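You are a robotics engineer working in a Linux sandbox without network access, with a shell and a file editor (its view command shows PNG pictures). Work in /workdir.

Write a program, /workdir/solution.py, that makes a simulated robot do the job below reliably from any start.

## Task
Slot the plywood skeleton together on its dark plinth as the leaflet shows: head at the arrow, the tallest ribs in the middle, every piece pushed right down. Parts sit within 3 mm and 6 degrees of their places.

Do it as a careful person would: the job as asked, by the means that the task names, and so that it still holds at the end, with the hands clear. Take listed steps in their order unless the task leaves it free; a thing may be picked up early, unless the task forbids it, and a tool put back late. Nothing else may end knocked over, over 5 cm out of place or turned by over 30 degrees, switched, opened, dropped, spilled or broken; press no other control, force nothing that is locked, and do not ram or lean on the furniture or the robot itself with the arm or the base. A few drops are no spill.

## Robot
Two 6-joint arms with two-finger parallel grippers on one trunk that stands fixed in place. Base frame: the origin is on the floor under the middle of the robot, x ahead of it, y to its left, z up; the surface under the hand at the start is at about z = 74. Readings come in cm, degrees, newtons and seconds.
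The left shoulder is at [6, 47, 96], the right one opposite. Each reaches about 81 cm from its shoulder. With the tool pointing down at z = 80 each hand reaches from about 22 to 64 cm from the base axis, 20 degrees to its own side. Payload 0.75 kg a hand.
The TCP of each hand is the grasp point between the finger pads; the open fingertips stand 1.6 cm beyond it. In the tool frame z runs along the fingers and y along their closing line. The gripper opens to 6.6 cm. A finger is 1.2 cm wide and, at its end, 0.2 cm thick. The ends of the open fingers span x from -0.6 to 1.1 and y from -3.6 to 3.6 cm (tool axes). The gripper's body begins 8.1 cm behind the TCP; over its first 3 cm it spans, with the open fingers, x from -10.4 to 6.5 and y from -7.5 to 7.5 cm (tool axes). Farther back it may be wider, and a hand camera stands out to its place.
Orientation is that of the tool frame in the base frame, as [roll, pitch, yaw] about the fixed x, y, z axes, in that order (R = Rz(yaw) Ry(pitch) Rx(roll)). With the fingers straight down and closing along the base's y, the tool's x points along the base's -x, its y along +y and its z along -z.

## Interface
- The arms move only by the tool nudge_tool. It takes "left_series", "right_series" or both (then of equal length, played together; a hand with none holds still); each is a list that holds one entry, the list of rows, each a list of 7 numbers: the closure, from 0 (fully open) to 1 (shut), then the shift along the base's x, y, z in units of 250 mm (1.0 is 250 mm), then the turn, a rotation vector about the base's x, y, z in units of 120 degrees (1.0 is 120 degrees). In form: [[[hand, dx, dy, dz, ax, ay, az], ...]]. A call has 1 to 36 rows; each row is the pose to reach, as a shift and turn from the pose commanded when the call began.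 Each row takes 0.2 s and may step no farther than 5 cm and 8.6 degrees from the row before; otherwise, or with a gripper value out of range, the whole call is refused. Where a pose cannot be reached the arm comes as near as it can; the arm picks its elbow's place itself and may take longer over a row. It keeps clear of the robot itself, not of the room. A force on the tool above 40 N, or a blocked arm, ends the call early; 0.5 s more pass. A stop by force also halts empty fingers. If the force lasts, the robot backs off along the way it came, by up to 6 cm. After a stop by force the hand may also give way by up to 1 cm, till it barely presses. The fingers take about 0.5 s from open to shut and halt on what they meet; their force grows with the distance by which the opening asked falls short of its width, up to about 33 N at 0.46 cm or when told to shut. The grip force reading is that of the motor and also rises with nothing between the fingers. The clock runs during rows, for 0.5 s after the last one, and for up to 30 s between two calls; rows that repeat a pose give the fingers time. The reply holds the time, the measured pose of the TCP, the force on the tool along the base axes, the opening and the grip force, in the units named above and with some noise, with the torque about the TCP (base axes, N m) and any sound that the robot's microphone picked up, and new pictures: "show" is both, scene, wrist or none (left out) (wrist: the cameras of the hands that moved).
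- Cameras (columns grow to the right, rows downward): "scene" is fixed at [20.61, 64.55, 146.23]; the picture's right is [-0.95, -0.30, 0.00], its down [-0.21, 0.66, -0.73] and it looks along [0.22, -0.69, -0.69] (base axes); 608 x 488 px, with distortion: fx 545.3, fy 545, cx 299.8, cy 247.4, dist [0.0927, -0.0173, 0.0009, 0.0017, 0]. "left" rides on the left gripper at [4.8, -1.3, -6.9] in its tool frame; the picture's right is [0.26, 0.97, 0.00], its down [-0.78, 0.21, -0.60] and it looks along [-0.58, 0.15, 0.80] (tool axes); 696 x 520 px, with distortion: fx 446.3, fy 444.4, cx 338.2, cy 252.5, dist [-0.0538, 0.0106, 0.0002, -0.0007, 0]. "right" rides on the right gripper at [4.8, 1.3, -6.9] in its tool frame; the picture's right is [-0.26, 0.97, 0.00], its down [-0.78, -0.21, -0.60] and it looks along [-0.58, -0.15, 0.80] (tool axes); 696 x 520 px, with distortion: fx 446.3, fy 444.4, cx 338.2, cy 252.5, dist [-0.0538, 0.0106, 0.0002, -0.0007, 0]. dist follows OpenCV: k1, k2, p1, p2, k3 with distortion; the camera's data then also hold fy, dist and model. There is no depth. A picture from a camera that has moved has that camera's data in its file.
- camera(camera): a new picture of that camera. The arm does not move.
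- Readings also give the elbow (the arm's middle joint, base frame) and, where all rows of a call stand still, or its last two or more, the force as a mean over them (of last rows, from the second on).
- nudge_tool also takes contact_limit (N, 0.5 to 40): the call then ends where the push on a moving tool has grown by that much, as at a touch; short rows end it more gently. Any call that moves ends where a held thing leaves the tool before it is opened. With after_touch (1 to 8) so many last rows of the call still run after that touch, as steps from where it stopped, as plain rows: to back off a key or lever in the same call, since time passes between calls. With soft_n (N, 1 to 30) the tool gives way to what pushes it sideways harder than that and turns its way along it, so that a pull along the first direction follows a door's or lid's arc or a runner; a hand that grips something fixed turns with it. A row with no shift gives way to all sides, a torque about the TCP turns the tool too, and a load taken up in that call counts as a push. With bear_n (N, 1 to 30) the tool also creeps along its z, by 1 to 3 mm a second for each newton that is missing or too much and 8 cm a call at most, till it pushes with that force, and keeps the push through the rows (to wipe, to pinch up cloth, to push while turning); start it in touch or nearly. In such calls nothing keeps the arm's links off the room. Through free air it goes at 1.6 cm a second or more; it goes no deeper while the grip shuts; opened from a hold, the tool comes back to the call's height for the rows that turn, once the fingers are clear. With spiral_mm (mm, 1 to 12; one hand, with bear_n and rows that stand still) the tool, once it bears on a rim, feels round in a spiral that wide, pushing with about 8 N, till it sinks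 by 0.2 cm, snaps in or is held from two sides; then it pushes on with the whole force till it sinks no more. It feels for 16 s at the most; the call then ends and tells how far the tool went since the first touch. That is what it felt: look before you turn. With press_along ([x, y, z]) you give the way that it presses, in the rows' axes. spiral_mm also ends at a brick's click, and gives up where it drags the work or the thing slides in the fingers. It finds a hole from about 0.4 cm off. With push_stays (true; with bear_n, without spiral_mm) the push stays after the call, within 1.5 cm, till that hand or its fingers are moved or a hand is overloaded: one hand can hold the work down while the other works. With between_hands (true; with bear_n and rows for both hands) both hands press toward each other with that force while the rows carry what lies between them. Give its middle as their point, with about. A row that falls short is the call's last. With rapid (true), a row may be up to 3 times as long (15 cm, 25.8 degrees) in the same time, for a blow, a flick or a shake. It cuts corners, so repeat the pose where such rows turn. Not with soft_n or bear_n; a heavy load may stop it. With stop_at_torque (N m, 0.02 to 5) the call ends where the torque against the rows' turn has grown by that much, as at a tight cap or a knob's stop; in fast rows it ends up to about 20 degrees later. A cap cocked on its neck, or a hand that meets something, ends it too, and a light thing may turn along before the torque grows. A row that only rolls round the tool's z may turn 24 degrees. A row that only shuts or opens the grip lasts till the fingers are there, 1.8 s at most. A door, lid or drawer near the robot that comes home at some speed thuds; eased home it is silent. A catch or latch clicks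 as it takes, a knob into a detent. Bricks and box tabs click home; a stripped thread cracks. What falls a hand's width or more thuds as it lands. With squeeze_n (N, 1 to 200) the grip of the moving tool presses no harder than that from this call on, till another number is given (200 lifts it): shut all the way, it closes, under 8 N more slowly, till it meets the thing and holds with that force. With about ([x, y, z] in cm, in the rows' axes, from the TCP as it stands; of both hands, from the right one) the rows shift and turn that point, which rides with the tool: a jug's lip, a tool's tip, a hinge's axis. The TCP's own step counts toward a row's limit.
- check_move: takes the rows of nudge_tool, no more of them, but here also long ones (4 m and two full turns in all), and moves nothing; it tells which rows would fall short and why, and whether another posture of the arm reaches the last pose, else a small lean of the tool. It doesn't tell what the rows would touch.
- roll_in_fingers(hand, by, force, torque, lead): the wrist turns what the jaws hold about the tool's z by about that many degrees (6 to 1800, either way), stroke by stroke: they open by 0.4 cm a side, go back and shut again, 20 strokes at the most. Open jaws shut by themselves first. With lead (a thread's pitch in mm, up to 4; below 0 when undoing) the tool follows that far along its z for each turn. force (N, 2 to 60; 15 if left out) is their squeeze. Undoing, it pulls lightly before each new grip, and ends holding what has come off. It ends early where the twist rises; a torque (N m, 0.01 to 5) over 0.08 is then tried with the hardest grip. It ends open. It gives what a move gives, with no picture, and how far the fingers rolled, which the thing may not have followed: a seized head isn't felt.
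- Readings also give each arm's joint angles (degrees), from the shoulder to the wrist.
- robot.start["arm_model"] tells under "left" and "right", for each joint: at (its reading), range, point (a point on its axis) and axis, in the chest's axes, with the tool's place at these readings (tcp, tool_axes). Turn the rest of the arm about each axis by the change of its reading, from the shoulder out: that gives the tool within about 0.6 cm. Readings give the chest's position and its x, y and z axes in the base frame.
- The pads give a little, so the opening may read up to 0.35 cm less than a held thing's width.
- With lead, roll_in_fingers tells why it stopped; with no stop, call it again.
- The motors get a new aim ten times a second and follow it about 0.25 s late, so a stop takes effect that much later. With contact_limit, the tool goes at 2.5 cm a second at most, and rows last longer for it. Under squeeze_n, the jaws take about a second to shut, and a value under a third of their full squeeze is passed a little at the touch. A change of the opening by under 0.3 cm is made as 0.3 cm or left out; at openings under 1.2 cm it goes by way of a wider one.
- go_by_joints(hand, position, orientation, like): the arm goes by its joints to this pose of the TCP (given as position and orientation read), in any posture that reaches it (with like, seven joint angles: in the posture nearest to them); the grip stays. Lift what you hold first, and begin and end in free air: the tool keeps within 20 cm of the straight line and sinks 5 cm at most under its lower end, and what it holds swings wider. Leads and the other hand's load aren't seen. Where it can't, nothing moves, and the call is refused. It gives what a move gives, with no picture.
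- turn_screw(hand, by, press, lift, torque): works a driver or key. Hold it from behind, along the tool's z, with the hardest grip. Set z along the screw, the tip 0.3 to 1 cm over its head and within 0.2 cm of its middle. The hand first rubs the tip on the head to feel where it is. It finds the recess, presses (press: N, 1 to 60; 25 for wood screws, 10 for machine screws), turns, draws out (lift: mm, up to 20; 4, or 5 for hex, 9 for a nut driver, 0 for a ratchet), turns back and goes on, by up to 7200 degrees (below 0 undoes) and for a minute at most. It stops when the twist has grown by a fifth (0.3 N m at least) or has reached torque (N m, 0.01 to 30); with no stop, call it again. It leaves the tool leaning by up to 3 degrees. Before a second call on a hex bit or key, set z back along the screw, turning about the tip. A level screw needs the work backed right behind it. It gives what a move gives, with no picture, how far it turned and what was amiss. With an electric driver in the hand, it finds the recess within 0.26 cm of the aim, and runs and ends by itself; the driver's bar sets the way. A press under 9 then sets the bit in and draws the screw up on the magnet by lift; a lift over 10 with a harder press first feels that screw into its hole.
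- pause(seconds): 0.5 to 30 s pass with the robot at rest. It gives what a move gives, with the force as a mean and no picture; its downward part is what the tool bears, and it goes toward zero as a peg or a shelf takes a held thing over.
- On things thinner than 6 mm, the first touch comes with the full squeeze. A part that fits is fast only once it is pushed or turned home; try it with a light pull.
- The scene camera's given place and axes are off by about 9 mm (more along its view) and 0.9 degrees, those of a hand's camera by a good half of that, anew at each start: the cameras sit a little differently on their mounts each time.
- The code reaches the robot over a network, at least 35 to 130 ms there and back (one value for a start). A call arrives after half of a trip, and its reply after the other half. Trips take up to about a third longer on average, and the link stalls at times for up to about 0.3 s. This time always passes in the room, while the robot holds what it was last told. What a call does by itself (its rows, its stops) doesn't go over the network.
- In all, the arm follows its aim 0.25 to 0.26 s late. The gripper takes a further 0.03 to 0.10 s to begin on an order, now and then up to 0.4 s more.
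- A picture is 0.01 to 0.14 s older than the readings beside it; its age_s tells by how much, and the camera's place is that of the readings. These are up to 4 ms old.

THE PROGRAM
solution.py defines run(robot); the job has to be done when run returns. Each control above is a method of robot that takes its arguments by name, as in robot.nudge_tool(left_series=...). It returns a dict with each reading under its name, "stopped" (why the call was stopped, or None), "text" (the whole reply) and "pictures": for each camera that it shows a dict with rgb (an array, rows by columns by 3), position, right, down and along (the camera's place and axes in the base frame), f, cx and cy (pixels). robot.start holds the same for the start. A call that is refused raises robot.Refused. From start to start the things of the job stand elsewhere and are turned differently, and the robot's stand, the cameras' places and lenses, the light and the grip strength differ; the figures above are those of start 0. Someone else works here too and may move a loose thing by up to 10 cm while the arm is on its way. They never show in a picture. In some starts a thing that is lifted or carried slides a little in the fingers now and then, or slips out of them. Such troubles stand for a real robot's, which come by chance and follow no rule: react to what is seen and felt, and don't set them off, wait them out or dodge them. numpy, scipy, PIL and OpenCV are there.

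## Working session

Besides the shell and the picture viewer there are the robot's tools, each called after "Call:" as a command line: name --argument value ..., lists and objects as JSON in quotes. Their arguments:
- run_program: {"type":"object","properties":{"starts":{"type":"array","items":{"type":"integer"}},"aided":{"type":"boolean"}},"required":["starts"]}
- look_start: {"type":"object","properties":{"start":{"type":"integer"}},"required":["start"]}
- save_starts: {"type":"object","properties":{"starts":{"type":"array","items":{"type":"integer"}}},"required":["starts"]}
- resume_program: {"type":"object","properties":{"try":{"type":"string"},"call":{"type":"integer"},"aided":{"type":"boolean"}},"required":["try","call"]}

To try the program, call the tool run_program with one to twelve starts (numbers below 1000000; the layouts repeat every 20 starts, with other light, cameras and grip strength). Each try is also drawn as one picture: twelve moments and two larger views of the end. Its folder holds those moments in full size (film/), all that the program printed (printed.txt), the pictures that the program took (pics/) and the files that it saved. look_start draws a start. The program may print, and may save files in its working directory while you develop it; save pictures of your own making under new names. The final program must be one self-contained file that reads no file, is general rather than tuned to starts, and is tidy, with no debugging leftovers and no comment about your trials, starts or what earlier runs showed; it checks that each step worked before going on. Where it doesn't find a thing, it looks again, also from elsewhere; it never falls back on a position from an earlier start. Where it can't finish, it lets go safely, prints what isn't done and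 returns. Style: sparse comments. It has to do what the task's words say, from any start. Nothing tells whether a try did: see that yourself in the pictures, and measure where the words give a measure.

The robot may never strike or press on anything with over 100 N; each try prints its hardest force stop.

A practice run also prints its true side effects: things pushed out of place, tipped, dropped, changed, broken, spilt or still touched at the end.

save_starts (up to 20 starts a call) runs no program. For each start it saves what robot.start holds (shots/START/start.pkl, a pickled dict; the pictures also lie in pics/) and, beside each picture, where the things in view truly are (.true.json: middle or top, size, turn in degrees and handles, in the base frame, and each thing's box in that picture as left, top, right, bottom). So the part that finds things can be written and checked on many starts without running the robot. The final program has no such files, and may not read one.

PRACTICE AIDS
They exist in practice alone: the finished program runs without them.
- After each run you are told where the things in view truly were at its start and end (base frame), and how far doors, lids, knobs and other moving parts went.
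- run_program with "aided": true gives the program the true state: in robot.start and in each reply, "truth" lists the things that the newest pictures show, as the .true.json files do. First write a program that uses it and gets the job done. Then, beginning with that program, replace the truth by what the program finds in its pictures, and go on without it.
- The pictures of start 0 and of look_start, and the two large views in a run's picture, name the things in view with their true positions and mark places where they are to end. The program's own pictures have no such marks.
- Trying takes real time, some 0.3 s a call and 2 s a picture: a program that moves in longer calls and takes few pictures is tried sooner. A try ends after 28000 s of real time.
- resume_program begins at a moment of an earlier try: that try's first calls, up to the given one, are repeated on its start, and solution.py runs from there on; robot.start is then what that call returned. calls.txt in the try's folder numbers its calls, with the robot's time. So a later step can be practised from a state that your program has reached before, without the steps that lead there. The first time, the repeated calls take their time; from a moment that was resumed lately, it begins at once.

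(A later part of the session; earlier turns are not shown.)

```bash
cd /workdir && wc -l src/*.py dev/* && cat src/a_geo.py src/b_shapes.py src/c_view.py
```

```text
    95 src/a_geo.py
   183 src/b_shapes.py
   169 src/c_view.py
   190 src/d_world.py
   213 src/e_arm.py
   195 src/f_find.py
   158 src/g_room.py
   130 src/h_plan.py
   202 src/i_job.py
    80 dev/arm1.py
    40 dev/base.py
     1 dev/cal14.py
    10 dev/cs.py
    11 dev/e1.py
    23 dev/e2.py
    41 dev/e3.py
    39 dev/e4.py
    46 dev/e5.py
    15 dev/e6.py
    67 dev/fingerfit.py
    13 dev/fric0.py
    29 dev/kin.py
    23 dev/kinfit0.py
    17 dev/lib.py
     2 dev/mk.sh
     7 dev/models0.py
    18 dev/off.py
    16 dev/offsurvey.py
     8 dev/raw.py
    42 dev/rec.py
    65 dev/shapefit.py
    13 dev/sheet.py
    33 dev/synth.py
     3 dev/tr.sh
    55 dev/trace.py
   149 dev/vis0.py
  2401 total
"""Slots the plywood skeleton together on its plinth.

One Kalman filter holds the arms' calibration and the pose of every thing; it is fed by
fitting the things' edges to the hand cameras' pictures. Lengths are in cm, angles in degrees.
"""
import itertools

import cv2
import numpy as np
from scipy.optimize import linear_sum_assignment
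from scipy.spatial import ConvexHull, cKDTree
from scipy.spatial.transform import Rotation

RAD = np.pi / 180
norm = np.linalg.norm


class Trouble(Exception):
    """A step did not work."""


# ---------------------------------------------------------------- poses

def rot(v):
    return cv2.Rodrigues(np.array(v, float) * RAD)[0]


def rotvec(R):
    return Rotation.from_matrix(R).as_rotvec() / RAD


def pose(p=(0, 0, 0), R=None):
    T = np.eye(4)
    T[:3, 3] = p
    if R is not None:
        T[:3, :3] = R
    return T


def shift(x=0.0, y=0.0, z=0.0):
    return pose((x, y, z))


def turn(x=0.0, y=0.0, z=0.0):
    return pose(R=rot((x, y, z)))


def inv(T):
    return pose(-T[:3, :3].T @ T[:3, 3], T[:3, :3].T)


def about(point, T):
    return pose(point) @ T @ inv(pose(point))


def raised(T, height):
    return shift(z=height) @ T


def apply(T, points):
    return np.asarray(points) @ T[:3, :3].T + T[:3, 3]


def twist(d):
    return pose(d[:3], rot(d[3:]))


def untwist(T):
    return np.r_[T[:3, 3], rotvec(T[:3, :3])]


def offset(A, B):
    """Shift and turn from A to B along the base's axes."""
    return np.r_[B[:3, 3] - A[:3, 3], rotvec(B[:3, :3] @ A[:3, :3].T)]


def moved(T, d):
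    return pose(T[:3, 3] + d[:3], rot(d[3:]) @ T[:3, :3])


def adjoint(T):
    R, A = T[:3, :3], np.zeros((6, 6))
    A[:3, :3] = A[3:, 3:] = R
    A[:3, 3:] = np.cross(T[:3, 3], R.T).T * RAD
    return A


def heading(T):
    return np.arctan2(T[1, 0], T[0, 0]) / RAD


def ramp(x, zero, one):
    return np.clip((x - zero) / (one - zero), 0, 1)


# ---------------------------------------------------------------- shapes

PLY, GROOVE = 0.6, 0.73
FLAT, UPRIGHT, ACROSS = (0, 1, 2), (0, 2, 1), (1, 2, 0)


class Shape:
    """Faces to draw, edges to fit, slabs to keep clear of and points to test."""

    def __init__(self, colour):
        self.colour = colour
        self.faces, self.slabs = [], []
        self.edges, self.points = np.zeros((0, 4, 3)), np.zeros((0, 3))

    def edge(self, a, b, n1, n2):
        self.edges = np.r_[self.edges, [[a, b, n1, n2]]]
        return self

    def prism(self, outline, low, high, axes):
        outline, M = np.array(outline, float), np.eye(3)[list(axes)]
        A, B = (np.c_[outline, np.full(len(outline), h)] @ M for h in (low, high))
        d = np.roll(outline, -1, 0) - outline
        N = np.c_[d[:, 1], -d[:, 0], 0 * d[:, 0]] @ M / norm(d, axis=1)[:, None]
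        N *= np.sign(cv2.contourArea(outline.astype(np.float32), True))
        self.faces += [(A, -M[2]), (B, M[2])]
        self.slabs.append((outline, low, high, M))
        for i, j in zip(range(len(A)), np.roll(range(len(A)), -1)):
            self.faces.append((np.array([A[i], A[j], B[j], B[i]]), N[i]))
            self.edge(A[i], A[j], N[i], -M[2]).edge(B[i], B[j], N[i], M[2])
            if N[i] @ N[i - 1] < 0.9:
                self.edge(A[i], B[i], N[i], N[i - 1])
            line = np.linspace(A[i] + B[i], A[j] + B[j], int(norm(d[i]) / 0.9) + 1, endpoint=False)
            self.points = np.r_[self.points, line / 2]
        return self

    def mark(self, outline, height, axes, side=1):
        M = np.eye(3)[list(axes)]
        A = np.c_[np.array(outline, float), np.full(len(outline), height)] @ M
        self.faces.append((A + side * 0.004 * M[2], side * M[2]))
        for a, b in zip(A, np.roll(A, -1, 0)):
            self.edge(a, b, side * M[2], side * M[2])
        return self

    def hull(self, corners, spacing):
        corners = np.array(corners, float)
        hull = ConvexHull(corners)
        points = [self.points]
        for simplex, plane in zip(hull.simplices, hull.equations):
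            face = corners[simplex]
            self.faces.append((face, plane[:3]))
            for a, b in zip(face, np.roll(face, 1, 0)):
                points.append(np.linspace(a, b, int(norm(a - b) / spacing) + 2))
        self.points = np.unique(np.vstack(points).round(3), axis=0)
        return self

    def distance(self, points, within):
        """Least signed distance of the points, counted up to `within`."""
        least = within
        for outline, low, high, M in self.slabs:
            P = points @ M.T
            P = P[((P > np.r_[outline.min(0), low] - within) & (P < np.r_[outline.max(0), high] + within)).all(1)]
            if len(P):
                d, r = np.roll(outline, -1, 0) - outline, P[:, None, :2] - outline
                t = np.clip((r * d).sum(2) / (d * d).sum(1), 0, 1)
                flat = norm(r - t[..., None] * d, axis=2).min(1)
                left = (d[:, 0] * r[..., 1] - d[:, 1] * r[..., 0]) * d[:, 1] > 0
                crossed = ((r[..., 1] >= 0) != (r[..., 1] >= d[:, 1])) & left
                flat[crossed.sum(1) % 2 == 1] *= -1
                deep = np.maximum(low - P[:, 2], P[:, 2] - high)
                least = min(least, np.where((flat > 0) & (deep > 0), np.hypot(flat, deep), np.maximum(flat, deep)).min())
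        return least


def rectangle(x, y, width, depth):
    return [(x + a * width / 2, y + b * depth / 2) for a, b in ((-1, -1), (1, -1), (1, 1), (-1, 1))]


def box(x, y, z):
    return list(itertools.product(x, y, z))


def plate(outline):
    shape = Shape('wood').prism(outline, -PLY / 2, PLY / 2, UPRIGHT)
    shape.outline = np.array(outline, float)
    shape.height = shape.outline[:, 1].max()
    return shape


def mirrored(half):
    return plate(half + [(-x, z) for x, z in reversed(half)])


def notch(x, floor, first, second, way):
    rise = 0.22 * np.sign(first - floor)
    return [(x - way * 0.49, first), (x - way * 0.315, first - rise), (x - way * 0.315, floor),
            (x + way * 0.315, floor), (x + way * 0.315, second - rise), (x + way * 0.49, second)]


def rib(height):
    return mirrored([(0.315, 3.6), (0.315, 2.2), (0.6, 1.8), (1.3, 2.2), (1.8, 1.6), (1.9, 0), (2.4, 0), (2.8, 1.8),
                     (2.6, 3.6), (1.6, 5), (0.75, 5.6), (0.65, height - 0.4), (0.35, height)])


def backbone():
    outline = [(-15.2, 4.6), (-15.4, 3.2), (-12.6, 2.2), (-10.6, 0)] + notch(-9, 1, 0, 0, 1) + notch(9, 1, 0, 0, 1)
    outline += [(10.4, 0), (17.6, -0.9), (17.8, -0.3)]
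    outline += notch(14, 0.7, 1.55, 1.97, -1) + notch(11.6, 1.7, 2.52, 3.02, -1) + [(9.8, 3.6)]
    for x in range(7, -8, -2):
        outline += notch(x, 2.6, 3.6, 3.6, -1)
    return plate(outline + [(-10.4, 3.6), (-12, 4.6)] + notch(-13.4, 3.6, 4.6, 4.6, -1))


def skull():
    shape = plate([(-3.7, 0), (-0.55, 0), (-0.315, 0.3), (-0.315, 1.4), (0.315, 1.4), (0.315, 0.3), (0.55, 0), (1.4, 0),
                   (2.1, 1.2), (1.8, 2.8), (0.4, 3.6), (-1.5, 3.5), (-3.4, 2.8), (-4.4, 2.1), (-4.4, 1.4), (-3.8, 1),
                   (-3.5, 1.5), (-3.1, 1.1), (-2.8, 1.5), (-1.8, 1.1), (-3.8, 0.5)])
    eye = [(-0.8 + 0.4 * np.cos(a), 2.5 + 0.4 * np.sin(a)) for a in np.arange(10) * np.pi / 5]
    return shape.mark(eye, PLY / 2, UPRIGHT).mark(eye, -PLY / 2, UPRIGHT, -1)


def plinth():
    shape = Shape('brown').prism(rectangle(0, 0, 22.4, 10.8), 0, 1.4, FLAT)
    for x, y in itertools.product((-9, 9), (-3.4, 3.4)):
        shape.mark(rectangle(x, y, 0.64, 1.42), 1.4, FLAT)
    return shape.mark(ARROW, 1.4, FLAT)


def grooved(length, width, top, floor, grooves):
    outline = [(-width / 2, top), (-width / 2, 0), (width / 2, 0), (width / 2, top)]
    for y in grooves[::-1]:
        outline += [(y + GROOVE / 2, top), (y + GROOVE / 2, floor), (y - GROOVE / 2, floor), (y - GROOVE / 2, top)]
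    shape = Shape('grey').prism(outline, -length / 2, length / 2, ACROSS)
    shape.length, shape.width, shape.top, shape.floor, shape.grooves = length, width, top, floor, grooves
    return shape


def rack(count):
    return grooved(9.6, count * 3.6 - 0.4, 1.35, 0.5, (np.arange(count) - (count - 1) / 2) * 3.6)


def holder():
    return grooved(14, 4, 2.3, 1.2, [0])


def leaflet():
    return Shape('white').prism([(0, 0), (20, 0), (17, 29.5)], -21, 21, UPRIGHT)


def finger(side):
    """In the hand's frame: its origin lies between the fingertips and its z runs along the fingers."""
    def section(back, x0, x1, y0, y1):
        return box((x0, x1), (side * y0, side * y1), [-back])

    middle = section(5, -2.4, 1.55, 0.5, 2.35)
    shape = Shape('black').hull(section(0, -0.47, 0.5, 0, 0.2) + middle, 0.6)
    shape.hull(middle + section(6.5, -3.3, 2.3, 0.6, 2.9) + section(9.6, -3.4, 2, 0.7, 2.9), 1.2)
    shape.rim = np.array([[(0.512, 0.203, -0.02), (1.113, 1.487, -3.02)], [(0.462, 0, 0.005), (-0.469, -0.013, -0.015)],
                          [(-0.469, -0.013, -0.015), (-1.922, 0.387, -4.02)]]) * (1, side, 1)
    return shape


def palm(side):
    shape = Shape('black').hull(box((-3.9, 2.1), (-7.5, 7.5), (-13, -9.4)), 1.5)
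    shape.hull(box((-3.2, 2), (-2.2, 2.2), (-23, -13)), 2).hull(box((-10.8, -3), (-2.6, 2.6), (-16, -11)), 2)
    lens = box(np.linspace(4, 6.2, 4), np.linspace(-0.2, -2.5, 4) * side, np.linspace(-10.4, -8, 3))
    shape.points = np.r_[shape.points, lens]
    return shape


ARROW = [(-7.4, -4), (-5.15, -4.92), (-5.15, -3.08)]
RIBS = {'tallest rib': 12.4, 'tall rib': 10.6, 'short rib': 8.8, 'shortest rib': 7.0}
SHAPES = {name: rib(height) for name, height in RIBS.items()}
SHAPES.update({
    'pair of legs': mirrored([(1.2, 3.8), (2.4, 2.8), (2.7, 0.9), (2.7, 0.2), (2.85, 0), (3.95, 0), (4.1, 0.2),
                              (4.1, 0.9), (4.7, 0.9), (4.5, 1.5), (4, 1.9), (3.9, 3.7), (3, 5.3), (1.6, 6.1),
                              (1.4, 7.1), (0.5, 7.1), (0.315, 6.8), (0.315, 5.5)]),
    'tail bone': mirrored([(0.315, 1.5), (0.315, 0.4), (0.6, 0), (1.3, 0), (2.1, 1.3), (0.65, 2.9), (0.4, 4.1)]),
    'neck crosspiece': mirrored([(0.315, 1.4), (0.315, 0.3), (0.55, 0), (2, 0), (2.5, 0.8), (2.5, 2.8), (1.87, 2.8),
                                 (1.715, 2.6), (1.715, 1.8), (1.085, 1.8), (1.085, 2.6), (0.93, 2.8)]),
    'skull half': skull(),
    'backbone': backbone()})


# ---------------------------------------------------------------- pictures

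class View:
    """A picture without distortion, with its colour classes and edges."""

    def __init__(self, picture):
        self.focal, self.centre = np.array([picture['f'], picture['fy']]), np.array([picture['cx'], picture['cy']])
        self.size = np.array(picture['rgb'].shape[1::-1])
        K = np.r_[np.c_[np.diag(self.focal), self.centre], [[0, 0, 1]]]
        self.rays = np.linalg.inv(K)
        maps = cv2.initUndistortRectifyMap(K, np.array(picture['dist'], float), None, K, tuple(self.size), cv2.CV_32FC1)
        self.rgb = cv2.remap(picture['rgb'], *maps, cv2.INTER_CUBIC, borderMode=cv2.BORDER_REPLICATE)
        self.image = cv2.GaussianBlur(self.rgb.astype(np.float32), (0, 0), 0.7)
        soft = cv2.GaussianBlur(self.image, (0, 0), 0.8)
        r, g, b = cv2.split(np.log(soft + 2))
        red, yellow, value = r - g, g - b, soft.max(2)
        self.colours = {
            'wood': ramp(yellow, 0.26, 0.36) * ramp(red, -0.04, 0.06) * ramp(red, 0.48, 0.38) * ramp(value, 14, 26),
            'brown': ramp(red, 0.1, 0.17) * ramp(yellow - red, 0.18, 0.08) * ramp(value, 14, 26),
            'grey': ramp(abs(red), 0.17, 0.1) * ramp(abs(yellow), 0.24, 0.16) * ramp(value, 140, 110),
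            'black': ramp(value, 60, 40),
            'white': ramp(abs(red), 0.2, 0.14) * ramp(value, 120, 150)}
        self.colours = {name: shade.astype(np.float16) for name, shade in self.colours.items()}
        self.levels = {}

    def pixels(self, C):
        return C[..., :2] / np.maximum(C[..., 2:], 0.3) * self.focal + self.centre

    def at(self, array, u):
        x, y = np.moveaxis(np.clip(np.round(u), 0, self.size - 1).astype(int), -1, 0)
        return array[y, x].astype(np.float32) if array.dtype == np.float16 else array[y, x]

    def inside(self, u, margin=5):
        return ((u > margin) & (u < self.size - 1 - margin)).all(-1)

    def render(self, items):
        """Draws (shape, pose in the camera) pairs into maps of nearness, face and item."""
        self.near = np.zeros(self.size[::-1], np.float32)
        self.face = np.zeros(self.size[::-1], np.int16)
        owners = [-1]
        for item, (shape, M) in enumerate(items):
            eye = inv(M)[:3, 3]
            for corners, normal in shape.faces:
                distance = normal @ (corners[0] - eye)
                if distance < -1e-3 and self.fill(apply(M, corners), M[:3, :3] @ normal / distance, len(owners)):
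                    owners.append(item)
        self.item = np.array(owners, np.int8)[self.face]

    def fill(self, C, plane, number):
        if C[:, 2].min() < 1:
            kept = []
            for a, b in zip(C, np.roll(C, -1, 0)):
                kept += [a] if a[2] >= 1 else []
                kept += [a + (b - a) * (1 - a[2]) / (b[2] - a[2])] if (a[2] >= 1) != (b[2] >= 1) else []
            if not kept:
                return False
            C = np.array(kept)
        u = self.pixels(C)
        (x0, y0), (x1, y1) = np.maximum(u.min(0), 0).astype(int), np.minimum(u.max(0) + 2, self.size).astype(int)
        if x1 <= x0 or y1 <= y0:
            return False
        mask = np.zeros((y1 - y0, x1 - x0), np.uint8)
        cv2.fillPoly(mask, [np.round((u - (x0, y0)) * 16).astype(np.int32)], 1, shift=4)
        a = (plane @ self.rays).astype(np.float32)
        near = a[0] * np.arange(x0, x1, dtype=np.float32) + (a[1] * np.arange(y0, y1, dtype=np.float32)[:, None] + a[2])
        near = np.minimum(near, np.float32(1 / C[:, 2].min()))
        mask = (mask > 0) & (near > self.near[y0:y1, x0:x1])
        np.copyto(self.near[y0:y1, x0:x1], near, where=mask)
        np.copyto(self.face[y0:y1, x0:x1], number, where=mask)
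        return True

    def samples(self, shape, M, item, step=4, real=True):
        """Points on the drawn item's visible edges, with the edges' normals in the picture, pointing off it."""
        E, eye = shape.edges, inv(M)[:3, 3]
        facing = (((eye - E[:, 0])[:, None] * E[:, 2:]).sum(2) > 0).any(1)
        ends = apply(M, E[:, :2])
        length = norm(np.diff(self.pixels(ends), axis=1)[:, 0], axis=1)
        count = np.where(facing, np.clip(length / step, 1, 90), 0).astype(int)
        e = np.repeat(np.arange(len(E)), count)
        t = (np.arange(count.sum()) - np.repeat(np.cumsum(count) - count, count) + 0.5) / count[e]
        along = E[e, 1] - E[e, 0]
        P = E[e, 0] + t[:, None] * along
        C = apply(M, P)
        u = self.pixels(C)
        tangent = self.pixels(C + 1e-3 * along @ M[:3, :3].T) - u
        N = tangent[:, ::-1] * (-1, 1) / (norm(tangent, axis=1)[:, None] + 1e-12)
        N[self.at(self.item, u - 2 * N) != item] *= -1
        far, inner, outer, beyond = (self.at(self.face, u + k * N) for k in (-3.2, -1.6, 1.6, 3.2))
        seen = np.min([self.at(self.near, u + k * N) for k in (-1, 0, 1)], 0) * (C[:, 2] - 0.25) < 1
        seen &= self.at(self.near, u + 3.2 * N) * (C[:, 2] - 1.5) < 1
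        seen &= (C[:, 2] > 2) & self.inside(u) & (length[e] * np.minimum(t, 1 - t) > 1.8)
        seen &= (inner != outer) & (far == inner) & (outer == beyond) & (self.at(self.item, u - 2 * N) == item)
        if shape.colour != 'wood' and real:
            seen &= np.max([self.at(self.colours['wood'], u + k * N) for k in (-2, 2)], 0) < 0.6
        bare = self.at(self.item, u + 2 * N) != item
        return P[seen], N[seen], bare[seen]

    def motion(self, P, M):
        """Pixels of the points, and how they move with a twist of the thing."""
        C = apply(M, P)
        G = np.zeros((len(P), 2, 3))
        G[:, 0, 0], G[:, 1, 1], G[:, :, 2] = 1, 1, -C[:, :2] / C[:, 2:]
        G = G * self.focal[:, None] / C[:, 2, None, None] @ M[:3, :3]
        return self.pixels(C), np.concatenate([G, np.cross(P[:, None], G) * RAD], 2)

    def edges(self, u, N, reach):
        """Offset along N of the nearest clear edge, and its weight."""
        k = np.arange(-reach - 2, reach + 3)
        profile = 0
        for aside in (-1, 0, 1):
            X = ((u + aside * N[:, ::-1] * (1, -1))[:, None] + k[:, None] * N[:, None]).astype(np.float32)
            profile = profile + cv2.remap(self.image, X[..., 0], X[..., 1], cv2.INTER_LINEAR,
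                                          borderMode=cv2.BORDER_REPLICATE) / 3
        slope = norm(profile[:, 2:] - profile[:, :-2], axis=2) / 2
        middle, k = slope[:, 1:-1], k[2:-2]
        peaks = np.where((middle >= slope[:, :-2]) & (middle >= slope[:, 2:]), np.minimum(middle, 8), 0)
        best = (peaks * np.exp(-(k / reach) ** 2)).argmax(1)
        a, b, c = (slope[np.arange(len(u)), best + i] for i in range(3))
        found = k[best] + np.clip(0.5 * (a - c) / np.minimum(a - 2 * b + c, -1e-6), -0.6, 0.6)
        return found, ramp(b, 1.5, 5) * (peaks.max(1) > 0)

    def level(self, scale):
        """Edge strength in eight directions, in cells of `scale` pixels."""
        if scale not in self.levels:
            if scale == 1:
                root = 8 * np.sqrt(cv2.GaussianBlur(self.image, (0, 0), 0.8) + 8)
                gx, gy = cv2.Sobel(root, -1, 1, 0) / 8, cv2.Sobel(root, -1, 0, 1) / 8
                xx, xy, yy = ((a * b).sum(2) for a, b in ((gx, gx), (gx, gy), (gy, gy)))
                maps = []
                for a in np.arange(8) * np.pi / 8:
                    c, s = np.float32(np.cos(a)), np.float32(np.sin(a))
                    across = np.maximum(c * c * xx + 2 * c * s * xy + s * s * yy, 0)
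                    strength = np.maximum(np.sqrt(across) - 1.5 * np.sqrt(np.maximum(xx + yy - across, 0)) - 0.3, 0)
                    maps.append(strength / (strength + 1.5))
            else:
                maps = [cv2.dilate(np.float32(m), np.ones((3, 3)))[::2, ::2] for m in self.level(scale // 2)]
                maps = [cv2.blur(m, (3, 3)) for m in maps]
            self.levels[scale] = np.array(maps, np.float16)
        return self.levels[scale]

    def search(self, colour, P, N, bare, M, spread):
        """The twist within the spread (a covariance) that lays the edge points best on edges of that colour."""
        random = np.random.default_rng(0)
        pick = random.permutation(len(P))[:220]
        N, bare = N[pick], bare[pick]
        u, G = self.motion(P[pick], M)
        root = np.linalg.cholesky(spread)
        G = (G @ root).astype(np.float32)
        way = np.round(np.arctan2(N[:, 1], N[:, 0]) / np.pi * 8).astype(int) % 8
        elite, width = np.zeros((1, 6)), 1.3
        blur = np.sqrt((G ** 2).sum((1, 2)).mean())
        while blur * width > 0.7:
            scale = int(2 ** np.clip(np.round(np.log2(blur * width / 5)), 0, 3))
            z = np.r_[elite, elite[np.arange(700) % len(elite)] + width * random.standard_normal((700, 6))]
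            v = u + (z @ G.reshape(-1, 6).T).reshape(len(z), -1, 2)
            x, y = np.moveaxis(np.clip(np.round(v), 0, self.size - 1).astype(int) // scale, -1, 0)
            within, without = (self.at(self.colours[colour], v + k * N) for k in (-1.5 - scale, 1.5 + scale))
            score = self.level(scale)[way, y, x] * (0.25 + 0.75 * within) + 0.3 * bare * (within - without)
            score = (score * self.inside(v, 0)).mean(1) - 0.003 * (z ** 2).sum(1)
            elite, width = z[np.argsort(-score)[:14]], width * 0.55
        return root @ elite[0]

    def plan(self, array, camera, x, y, z):
        """The array's values at the base frame's points, and where they show past the robot."""
        C = apply(inv(camera), np.stack(np.broadcast_arrays(x, y, z), -1))
        u = self.pixels(C)
        return self.at(array, u), self.inside(u) & (C[..., 2] > 3) & self.at(self.free, u)
```

```bash
cd /workdir && cat src/d_world.py src/e_arm.py
```

```text
# ---------------------------------------------------------------- what is known

class Body:
    """A thing whose pose is known, relative to its parent, up to a twist in the filter's state."""

    def __init__(self, world, name, shape=None):
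        self.world, self.name, self.shape = world, name, shape
        self.slot = world.allot(np.zeros(6))
        self.parent, self.base = None, np.eye(4)

    def local(self):
        return self.base @ twist(self.world.x[self.slot])

    def pose(self):
        return self.parent.pose() @ self.local() if self.parent else self.local()

    def jacobian(self):
        J = self.parent.jacobian() if self.parent else np.zeros((6, len(self.world.x)))
        J[:, self.slot] += adjoint(self.pose())
        return J

    def attach(self, parent, local, sigma, pivot=(0, 0, 0)):
        world = self.world
        self.parent, self.base = parent, local
        world.x[self.slot] = world.P[self.slot] = world.P[:, self.slot] = 0
        self.loosen(sigma, pivot)
        return self

    def loosen(self, sigma, pivot=(0, 0, 0)):
        A = adjoint(pose(pivot)) * sigma
        self.world.P[self.slot, self.slot] += A @ A.T

    def offset(self, forebear):
        return np.eye(4) if self is forebear else self.parent.offset(forebear) @ self.local()

    def root(self):
        return self.parent.root() if isinstance(self.parent, Body) and self.parent.shape else self


class World:
    def __init__(self, robot):
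        self.robot, self.reply = robot, robot.start
        self.x, self.P = np.zeros(0), np.zeros((0, 0))
        self.table = Body(self, 'table').attach(None, shift(z=74), (0, 0, 0.5, 0.05, 0.05, 0))
        self.arms = [Arm(self, 'left'), Arm(self, 'right')]
        self.bodies = []

    def allot(self, sigma):
        n = len(self.x)
        self.x, self.P = np.r_[self.x, 0 * sigma], np.pad(self.P, (0, len(sigma)))
        self.P[n:, n:] = np.diag(np.square(sigma))
        return slice(n, len(self.x))

    def add(self, name, shape):
        self.bodies.append(Body(self, name, shape))
        return self.bodies[-1]

    def known(self):
        return [body for body in self.bodies if body.parent and body.root().parent]

    def other(self, arm):
        return self.arms[arm is self.arms[0]]

    def snapshot(self):
        return self.x.copy(), self.P.copy(), [(body.parent, body.base) for body in self.bodies]

    def restore(self, snapshot):
        self.x, self.P = snapshot[0].copy(), snapshot[1].copy()
        for body, link in zip(self.bodies, snapshot[2]):
            body.parent, body.base = link

    def read(self, reply):
        self.reply = reply
        for arm in self.arms:
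            arm.read(reply)

    def look(self, arm, picture=None):
        view = View(picture or self.robot.camera(camera=arm.side)['pictures'][arm.side])
        view.arm, view.reply, arm.view = arm, self.reply, view
        self.draw(view, [])
        view.free = cv2.erode(np.uint8(view.item < 0), np.ones((13, 13))) > 0
        return view

    def draw(self, view, bodies):
        to_camera = inv(view.arm.camera.pose())
        items = [(body.shape, body.pose()) for body in bodies]
        items += view.arm.pieces() + self.other(view.arm).pieces()
        view.render([(shape, to_camera @ T) for shape, T in items])

    def relative(self, body, other):
        """How the state moves the body against the other one, along the body's axes."""
        return adjoint(inv(body.pose())) @ (body.jacobian() - other.jacobian())

    def doubt(self, body, other, point):
        H = (adjoint(pose(-np.array(point))) @ self.relative(body, other))
        return np.sqrt(np.diag(H @ self.P @ H.T))

    def observe(self, view, bodies, least=0.5):
        """Fits the bodies one after another; gives for each the share of its edges that were found."""
        scene, drawn, shares = self.known(), None, {}

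        def samples(body):
            nonlocal drawn
            to_camera = inv(view.arm.camera.pose())
            marks = np.array([apply(to_camera @ b.pose(), b.shape.points[::9]).mean(0) for b in scene])
            marks = np.r_[view.pixels(marks) * (marks[:, 2:] > 3), view.pixels(apply(to_camera @ body.pose(), body.shape.points))]
            if drawn is None or abs(marks[:len(scene)] - drawn[0]).max() > 1.2 or \
                    (drawn[2] is body and abs(marks[len(scene):] - drawn[1])[view.inside(drawn[1])].max(initial=0) > 1.2):
                self.draw(view, scene)
                drawn = marks[:len(scene)], marks[len(scene):], body
            elif drawn[2] is not body:
                drawn = drawn[0], marks[len(scene):], body
            return view.samples(body.shape, to_camera @ body.pose(), scene.index(body))

        for body in bodies:
            shares[body] = self.track(view, body, body.shape.colour, samples, least)
        return shares

    def evidence(self, view, body, shape, local):
        """How many more of the shape's edge points show than are missing, if it stood there in the body's place."""
        to_camera = inv(view.arm.camera.pose())
        items = [(shape, body.pose() @ local)] + [(b.shape, b.pose()) for b in self.known() if b is not body]
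        items = [(shape, to_camera @ T) for shape, T in items + view.arm.pieces() + self.other(view.arm).pieces()]
        view.render(items)
        P, N, _ = view.samples(*items[0], 0)
        if not len(P):
            return 0
        found, weight = view.edges(view.pixels(apply(items[0][1], P)), N, 2)
        return np.where((abs(found) < 1.2) & (weight > 0.3), 1, -1).sum()

    def track(self, view, body, colour, samples, least):
        """One update of the filter. Gives None if too little shows, and 0 if it does not fit."""
        camera, start = view.arm.camera, self.x.copy()
        P, N, bare = samples(body)
        if len(P) < 14:
            return None
        H = self.relative(body, camera)
        spread = H @ self.P @ H.T + 1e-8 * np.eye(6)
        guess = view.search(colour, P, N, bare, inv(camera.pose()) @ body.pose(), spread)
        self.x = start + self.P @ H.T @ np.linalg.solve(spread, guess)
        wide = norm(view.motion(P, inv(camera.pose()) @ body.pose())[1] @ guess, axis=1).max() > 8
        for reach in (8, 5, 3, 2) if wide else (4, 2):
            P, N, bare = samples(body)
            if len(P) < 14:
                self.x = start
                return None
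            u, G = view.motion(P, inv(camera.pose()) @ body.pose())
            G = (G * N[..., None]).sum(1)
            found, weight = view.edges(u, N, reach)
            if colour in ('wood', 'black'):
                weight = weight * view.at(view.colours[colour], u + (found[:, None] - 2.5) * N)
            H = self.relative(body, camera)
            spread, done, step = H @ self.P @ H.T, H @ (self.x - start), np.zeros(6)
            for width in np.geomspace(reach * 0.7, max(0.6, reach / 5), 5):
                w = weight / (1 + ((found - G @ step) / width) ** 2) ** 2 / 0.3 ** 2 / max(1, len(P) / 40)
                information = G.T @ (G * w[:, None])
                gain = np.linalg.inv(np.eye(6) + information @ spread)
                pull = gain @ (G.T @ (w * found) + information @ done)
                step = spread @ pull - done
            self.x = start + self.P @ H.T @ pull
        share = np.mean((abs(found - G @ step) < 0.9) & (weight > 0.3))
        surprise = pull @ spread @ pull
        if share < min(least + 0.008 * surprise, 0.9) or surprise > 40:
            self.x = start
            return 0.0
        self.P -= self.P @ H.T @ gain @ information @ H @ self.P
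        self.P = (self.P + self.P.T) / 2
        return share

    def find_mount(self, view):
        """Finds the camera's place on its hand from the outline of the fingers."""
        arm = view.arm

        def samples(_):
            M, P, N = inv(arm.camera.local()), [], []
            for side, shape in zip((1, -1), arm.fingers):
                apart = np.array([0, side * arm.gap / 2, 0])
                middle = view.pixels(apply(M, apart + (-0.1, 0.3 * side, -1.2)))
                for (a, b), count in zip(shape.rim + apart, (30, 8, 30)):
                    ua, ub = view.pixels(apply(M, [a, b]))
                    normal = (ub - ua)[::-1] * (1, -1) / norm(ub - ua)
                    P += list(np.linspace(a, b, count + 4)[2:-2])
                    N += [normal * np.sign(normal @ (ua - middle))] * count
            P, N = np.array(P), np.array(N)
            shown = view.inside(view.pixels(apply(M, P)), 8)
            return P[shown], N[shown], np.ones(shown.sum(), bool)

        return self.track(view, arm, 'black', samples, 0.45)


# ---------------------------------------------------------------- arms

JOINTS = [0, 1, 3, 4, 5, 6]
TIPS = shift(0.39, 0, 1.52)
DOWN = turn(y=180)
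WRIST = (-0.39, 0, -21.5)
OPEN, LONGEST = 6.6, 59.3
WANDER = np.array([0.07, 0.07, 0.07, 0.17, 0.17, 0.17])


class Arm:
    """Poses are those of the hand's frame (between the fingertips), as the filter believes them."""

    def __init__(self, world, side):
        self.world, self.side, self.sign = world, side, 1 if side == 'left' else -1
        start = world.robot.start
        model, chest = start['arm_model'][side], np.array(start['chest position'])
        self.zero, self.range = np.array(model['at'])[JOINTS], np.array(model['range'])[JOINTS]
        self.pivots, axes = np.array(model['point'])[JOINTS] + chest, np.array(model['axis'])[JOINTS]
        self.axes = axes / norm(axes, axis=1)[:, None]
        self.tool = pose(model['tcp'] + chest, Rotation.from_matrix(np.transpose(model['tool_axes'])).as_matrix())
        self.errors = world.allot(np.array([2, 2, 2, 2, 2, 2, 0, 1, 1.5, 1.5, 1.5, 0.0]))
        self.wander = world.allot(WANDER)
        self.q, self.opening = self.zero, OPEN
        self.read(start)
        self.home, self.aim = self.q, self.q + self.friction(self.q)[0]
        self.forget_lag()
        picture = start['pictures'][side]
        given = pose(picture['position'], np.c_[picture['right'], picture['down'], picture['along']])
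        mount = inv(self.reading @ TIPS) @ given
        mount = pose((4.4, -1.26 * self.sign, -8.435), Rotation.from_matrix(mount[:3, :3]).as_matrix())
        self.camera = Body(world, 'camera').attach(self, mount, (0.4, 0.4, 0.65, 0.4, 0.4, 0.4))
        self.fingers, self.palm = [finger(1), finger(-1)], palm(self.sign)

    def chain(self, q):
        """The tool's pose, and each joint's axis and a point on it."""
        R, t, axes, pivots = np.eye(3), np.zeros(3), [], []
        for axis, pivot, angle in zip(self.axes, self.pivots, q - self.zero):
            axes.append(R @ axis)
            pivots.append(R @ pivot + t)
            step = rot(axis * angle)
            t, R = t + R @ (pivot - step @ pivot), R @ step
        return pose(t, R) @ self.tool, np.array(axes), np.array(pivots)

    @staticmethod
    def levers(axes, pivots, point):
        return (axes[:, 0] * (point[1] - pivots[:, 1]) - axes[:, 1] * (point[0] - pivots[:, 0])) / 40

    def hand(self, q):
        T, axes, pivots = self.chain(q)
        errors, levers = self.world.x[self.errors], self.levers(axes, pivots, T[:3, 3])
        T, axes, pivots = self.chain(q + errors[:6] - errors[6:] * levers)
        return T @ TIPS @ twist(self.world.x[self.wander]), axes, pivots, levers

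    def pose(self):
        key = self.q.tobytes() + self.world.x[self.errors.start:self.wander.stop].tobytes()
        if key != getattr(self, 'key', None):
            self.key, self.posed = key, self.hand(self.q)
        return self.posed[0].copy()

    def jacobian(self):
        J = np.zeros((6, len(self.world.x)))
        J[:, self.wander] = adjoint(self.pose())
        _, axes, pivots, levers = self.posed
        screws = np.c_[np.cross(pivots, axes) * RAD, axes].T
        J[:, self.errors] = np.c_[screws, -screws * levers]
        return J

    def pieces(self, T=None, gap=None):
        T, gap = self.pose() if T is None else T, self.gap if gap is None else gap
        return [(self.palm, T)] + [(shape, T @ shift(y=side * gap / 2)) for side, shape in zip((1, -1), self.fingers)]

    def load(self):
        return next((body for body in self.world.bodies if body.parent is self), None)

    def cloud(self, gap=None, loaded=True):
        """Points on the hand and on what it holds, in the hand's frame."""
        items = self.pieces(np.eye(4), gap) + [(body.shape, body.local()) for body in [self.load()] if body and loaded]
        return np.vstack([apply(T, shape.points) for shape, T in items])

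    def links(self, q):
        pivots = self.hand(q)[2]
        return np.r_[np.linspace(pivots[1], pivots[2], 10), np.linspace(pivots[2], pivots[4], 12)]

    def stretch(self, T):
        return norm(apply(T, WRIST) - self.pivots[1])

    def reach(self, T, seed=None):
        """Joint angles that reach the pose with something to spare, or None."""
        if not 22 < self.stretch(T) < LONGEST + 2.5:
            return None
        q, miss = self.solve(T, self.home if seed is None else seed)
        pivots = self.chain(q)[2]
        spare = min((q - self.range[:, 0]).min(), (self.range[:, 1] - q).min(), q[4] - 12)
        return q if miss < 0.1 and spare > 4 and norm(pivots[4] - pivots[1]) < LONGEST else None

    def solve(self, goal, q, model=None):
        """Joint angles for the pose, starting from q, and by how much they miss it."""
        weights = np.array([1, 1, 1, 0.35, 0.35, 0.35])
        for _ in range(40):
            T, axes, pivots = (model or self.hand)(q)[:3]
            miss = offset(T, goal) * weights
            J = np.c_[np.cross(axes, T[:3, 3] - pivots) * RAD, axes].T * weights[:, None]
            step = np.linalg.solve(J.T @ J + 2e-4 * np.eye(6), J.T @ miss)
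            q, before = np.clip(q + step / max(1, abs(step).max() / 20), *self.range.T), q
            if abs(q - before).max() < 0.01:
                break
        return q, norm(miss)

    def read(self, reply):
        turned = Rotation.from_euler('xyz', reply[self.side + '_orientation'], degrees=True)
        self.reading = pose(reply[self.side + '_position'], turned.as_matrix())
        self.gap = reply[self.side + '_finger_gap']
        self.force = np.array(reply[self.side + '_contact_force'])
        q = self.solve(self.reading, np.array(reply[self.side + '_joint angles'])[JOINTS], self.chain)[0]
        world, kept = self.world, np.exp(-(norm(q - self.q) + 0.2) / 40)
        world.x[self.wander] *= kept
        world.P[self.wander] *= kept
        world.P[:, self.wander] *= kept
        world.P[self.wander, self.wander] += np.diag((1 - kept ** 2) * WANDER ** 2)
        self.q = q

    def friction(self, q):
        """The aim that holds each joint against its weight, and the further aim that sets it moving."""
        _, axes, pivots = self.chain(q)
        lever = self.levers(axes, pivots, pivots[4])
        return lever * (0, 1.2, 0.4, 0, 0, 0), np.array([0.14, 0.55 + 0.52 * abs(lever[1]), 0.5, 0.18, 0.22, 0.18])

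    def forget_lag(self):
        self.lag, self.lag_doubt = np.zeros((6, 2)), np.tile(np.diag([0.4, 0.12]) ** 2, (6, 1, 1))

    def aim_for(self, q, ways):
        weight, slack = self.friction(q)
        return q + weight + self.lag[:, 0] + ways * np.maximum(slack + self.lag[:, 1], 0)

    def learn_lag(self, ways, travel):
        for j, error in enumerate(self.aim - self.aim_for(self.q, ways)):
            h, C = np.array([1, ways[j]]), self.lag_doubt[j]
            C += np.diag([(0.04 + 0.008 * travel) ** 2, (0.002 * travel) ** 2])
            if ways[j] and abs(error) < 3:
                gain = C @ h / (h @ C @ h + 0.16 ** 2)
                self.lag[j] += gain * error
                C -= np.outer(gain, h @ C)

    def play(self, aims, **options):
        """Sends joint aims as rows."""
        poses, before = [], self.chain(self.aim)[0]
        for aim in aims:
            T = self.chain(aim)[0]
            d = offset(before, T)
            count = int(max(norm(d[:3]) / 4.8, norm(d[3:]) / 8.3)) + 1
            poses += [moved(before, d * (i + 1) / count) for i in range(count)]
            before = T
        before = self.chain(self.aim)[0]
        for part in np.array_split(poses, (len(poses) + 35) // 36):
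            rows = [[1 - self.opening / OPEN, *(offset(before, T) / np.repeat((25, 120), 3)).tolist()] for T in part]
            reply = self.world.robot.nudge_tool(**{self.side + '_series': [rows]}, **options)
            self.world.read(reply)
            before = part[-1]
            if reply['stopped'] or 'out of reach' in reply['text']:
                self.aim = self.q + self.friction(self.q)[0] * (not reply['stopped'])
                self.forget_lag()
                raise Trouble(f'the {self.side} arm was stopped: {reply["stopped"] or "out of reach"}')
        self.aim = aims[-1]

    def glide(self, path, free=True, **options):
        """Moves through close joint angles, taking up each joint's slack where it turns round."""
        start = before = mark = self.q
        ways, aims = np.zeros(6), []
        for q in path:
            going = abs(q - mark) > 0.045
            turned = going & (np.sign(q - mark) != ways)
            ways, mark = np.where(going, np.sign(q - mark), ways), np.where(going, q, mark)
            if not aims and len(path) > 1 and turned[1:3].any():
                aims.append(self.aim_for(before, 0.8 * ways))
            aims.append(self.aim_for(q, ways))
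            before = q
        self.play(aims + aims[-1:] * int(norm(before - start) > 4), **options)
        if free:
            self.learn_lag(ways, norm(before - start))

    def follow(self, poses, free=True):
        path = [self.q]
        for T in poses:
            path.append(self.solve(T, path[-1])[0])
        self.glide(path[1:], free)

    def move(self, goal, step=1.0, free=True):
        here = self.pose()
        d = offset(here, goal)
        count = max(int(max(norm(d[:3]), norm(d[3:]) / 3) / step + 0.99), 1)
        self.follow([moved(here, d * (i + 1) / count) for i in range(count)], free)

    def miss(self, goal, point=(0, 0, 0)):
        return norm(offset(self.pose() @ pose(point), goal @ pose(point)) * (1, 1, 0.4, 0.06, 0.06, 0.06))

    def settle(self, goal, within, point=(0, 0, 0), tries=5, free=True):
        """Moves until that point of the hand is within the distance of its goal."""
        for _ in range(tries):
            if self.miss(goal, point) < within:
                break
            self.move(goal, free=free)

    def jaws(self, opening):
        self.opening = float(np.clip(opening, 0, OPEN))
        self.play([self.aim_for(self.q, np.zeros(6))] * 2)


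def hand_at(p, yaw, tilt):
    """Fingers down, then tilted to point toward the heading `yaw`; the camera trails on the near side."""
    return pose(p) @ turn(z=yaw) @ turn(y=-tilt) @ DOWN
```

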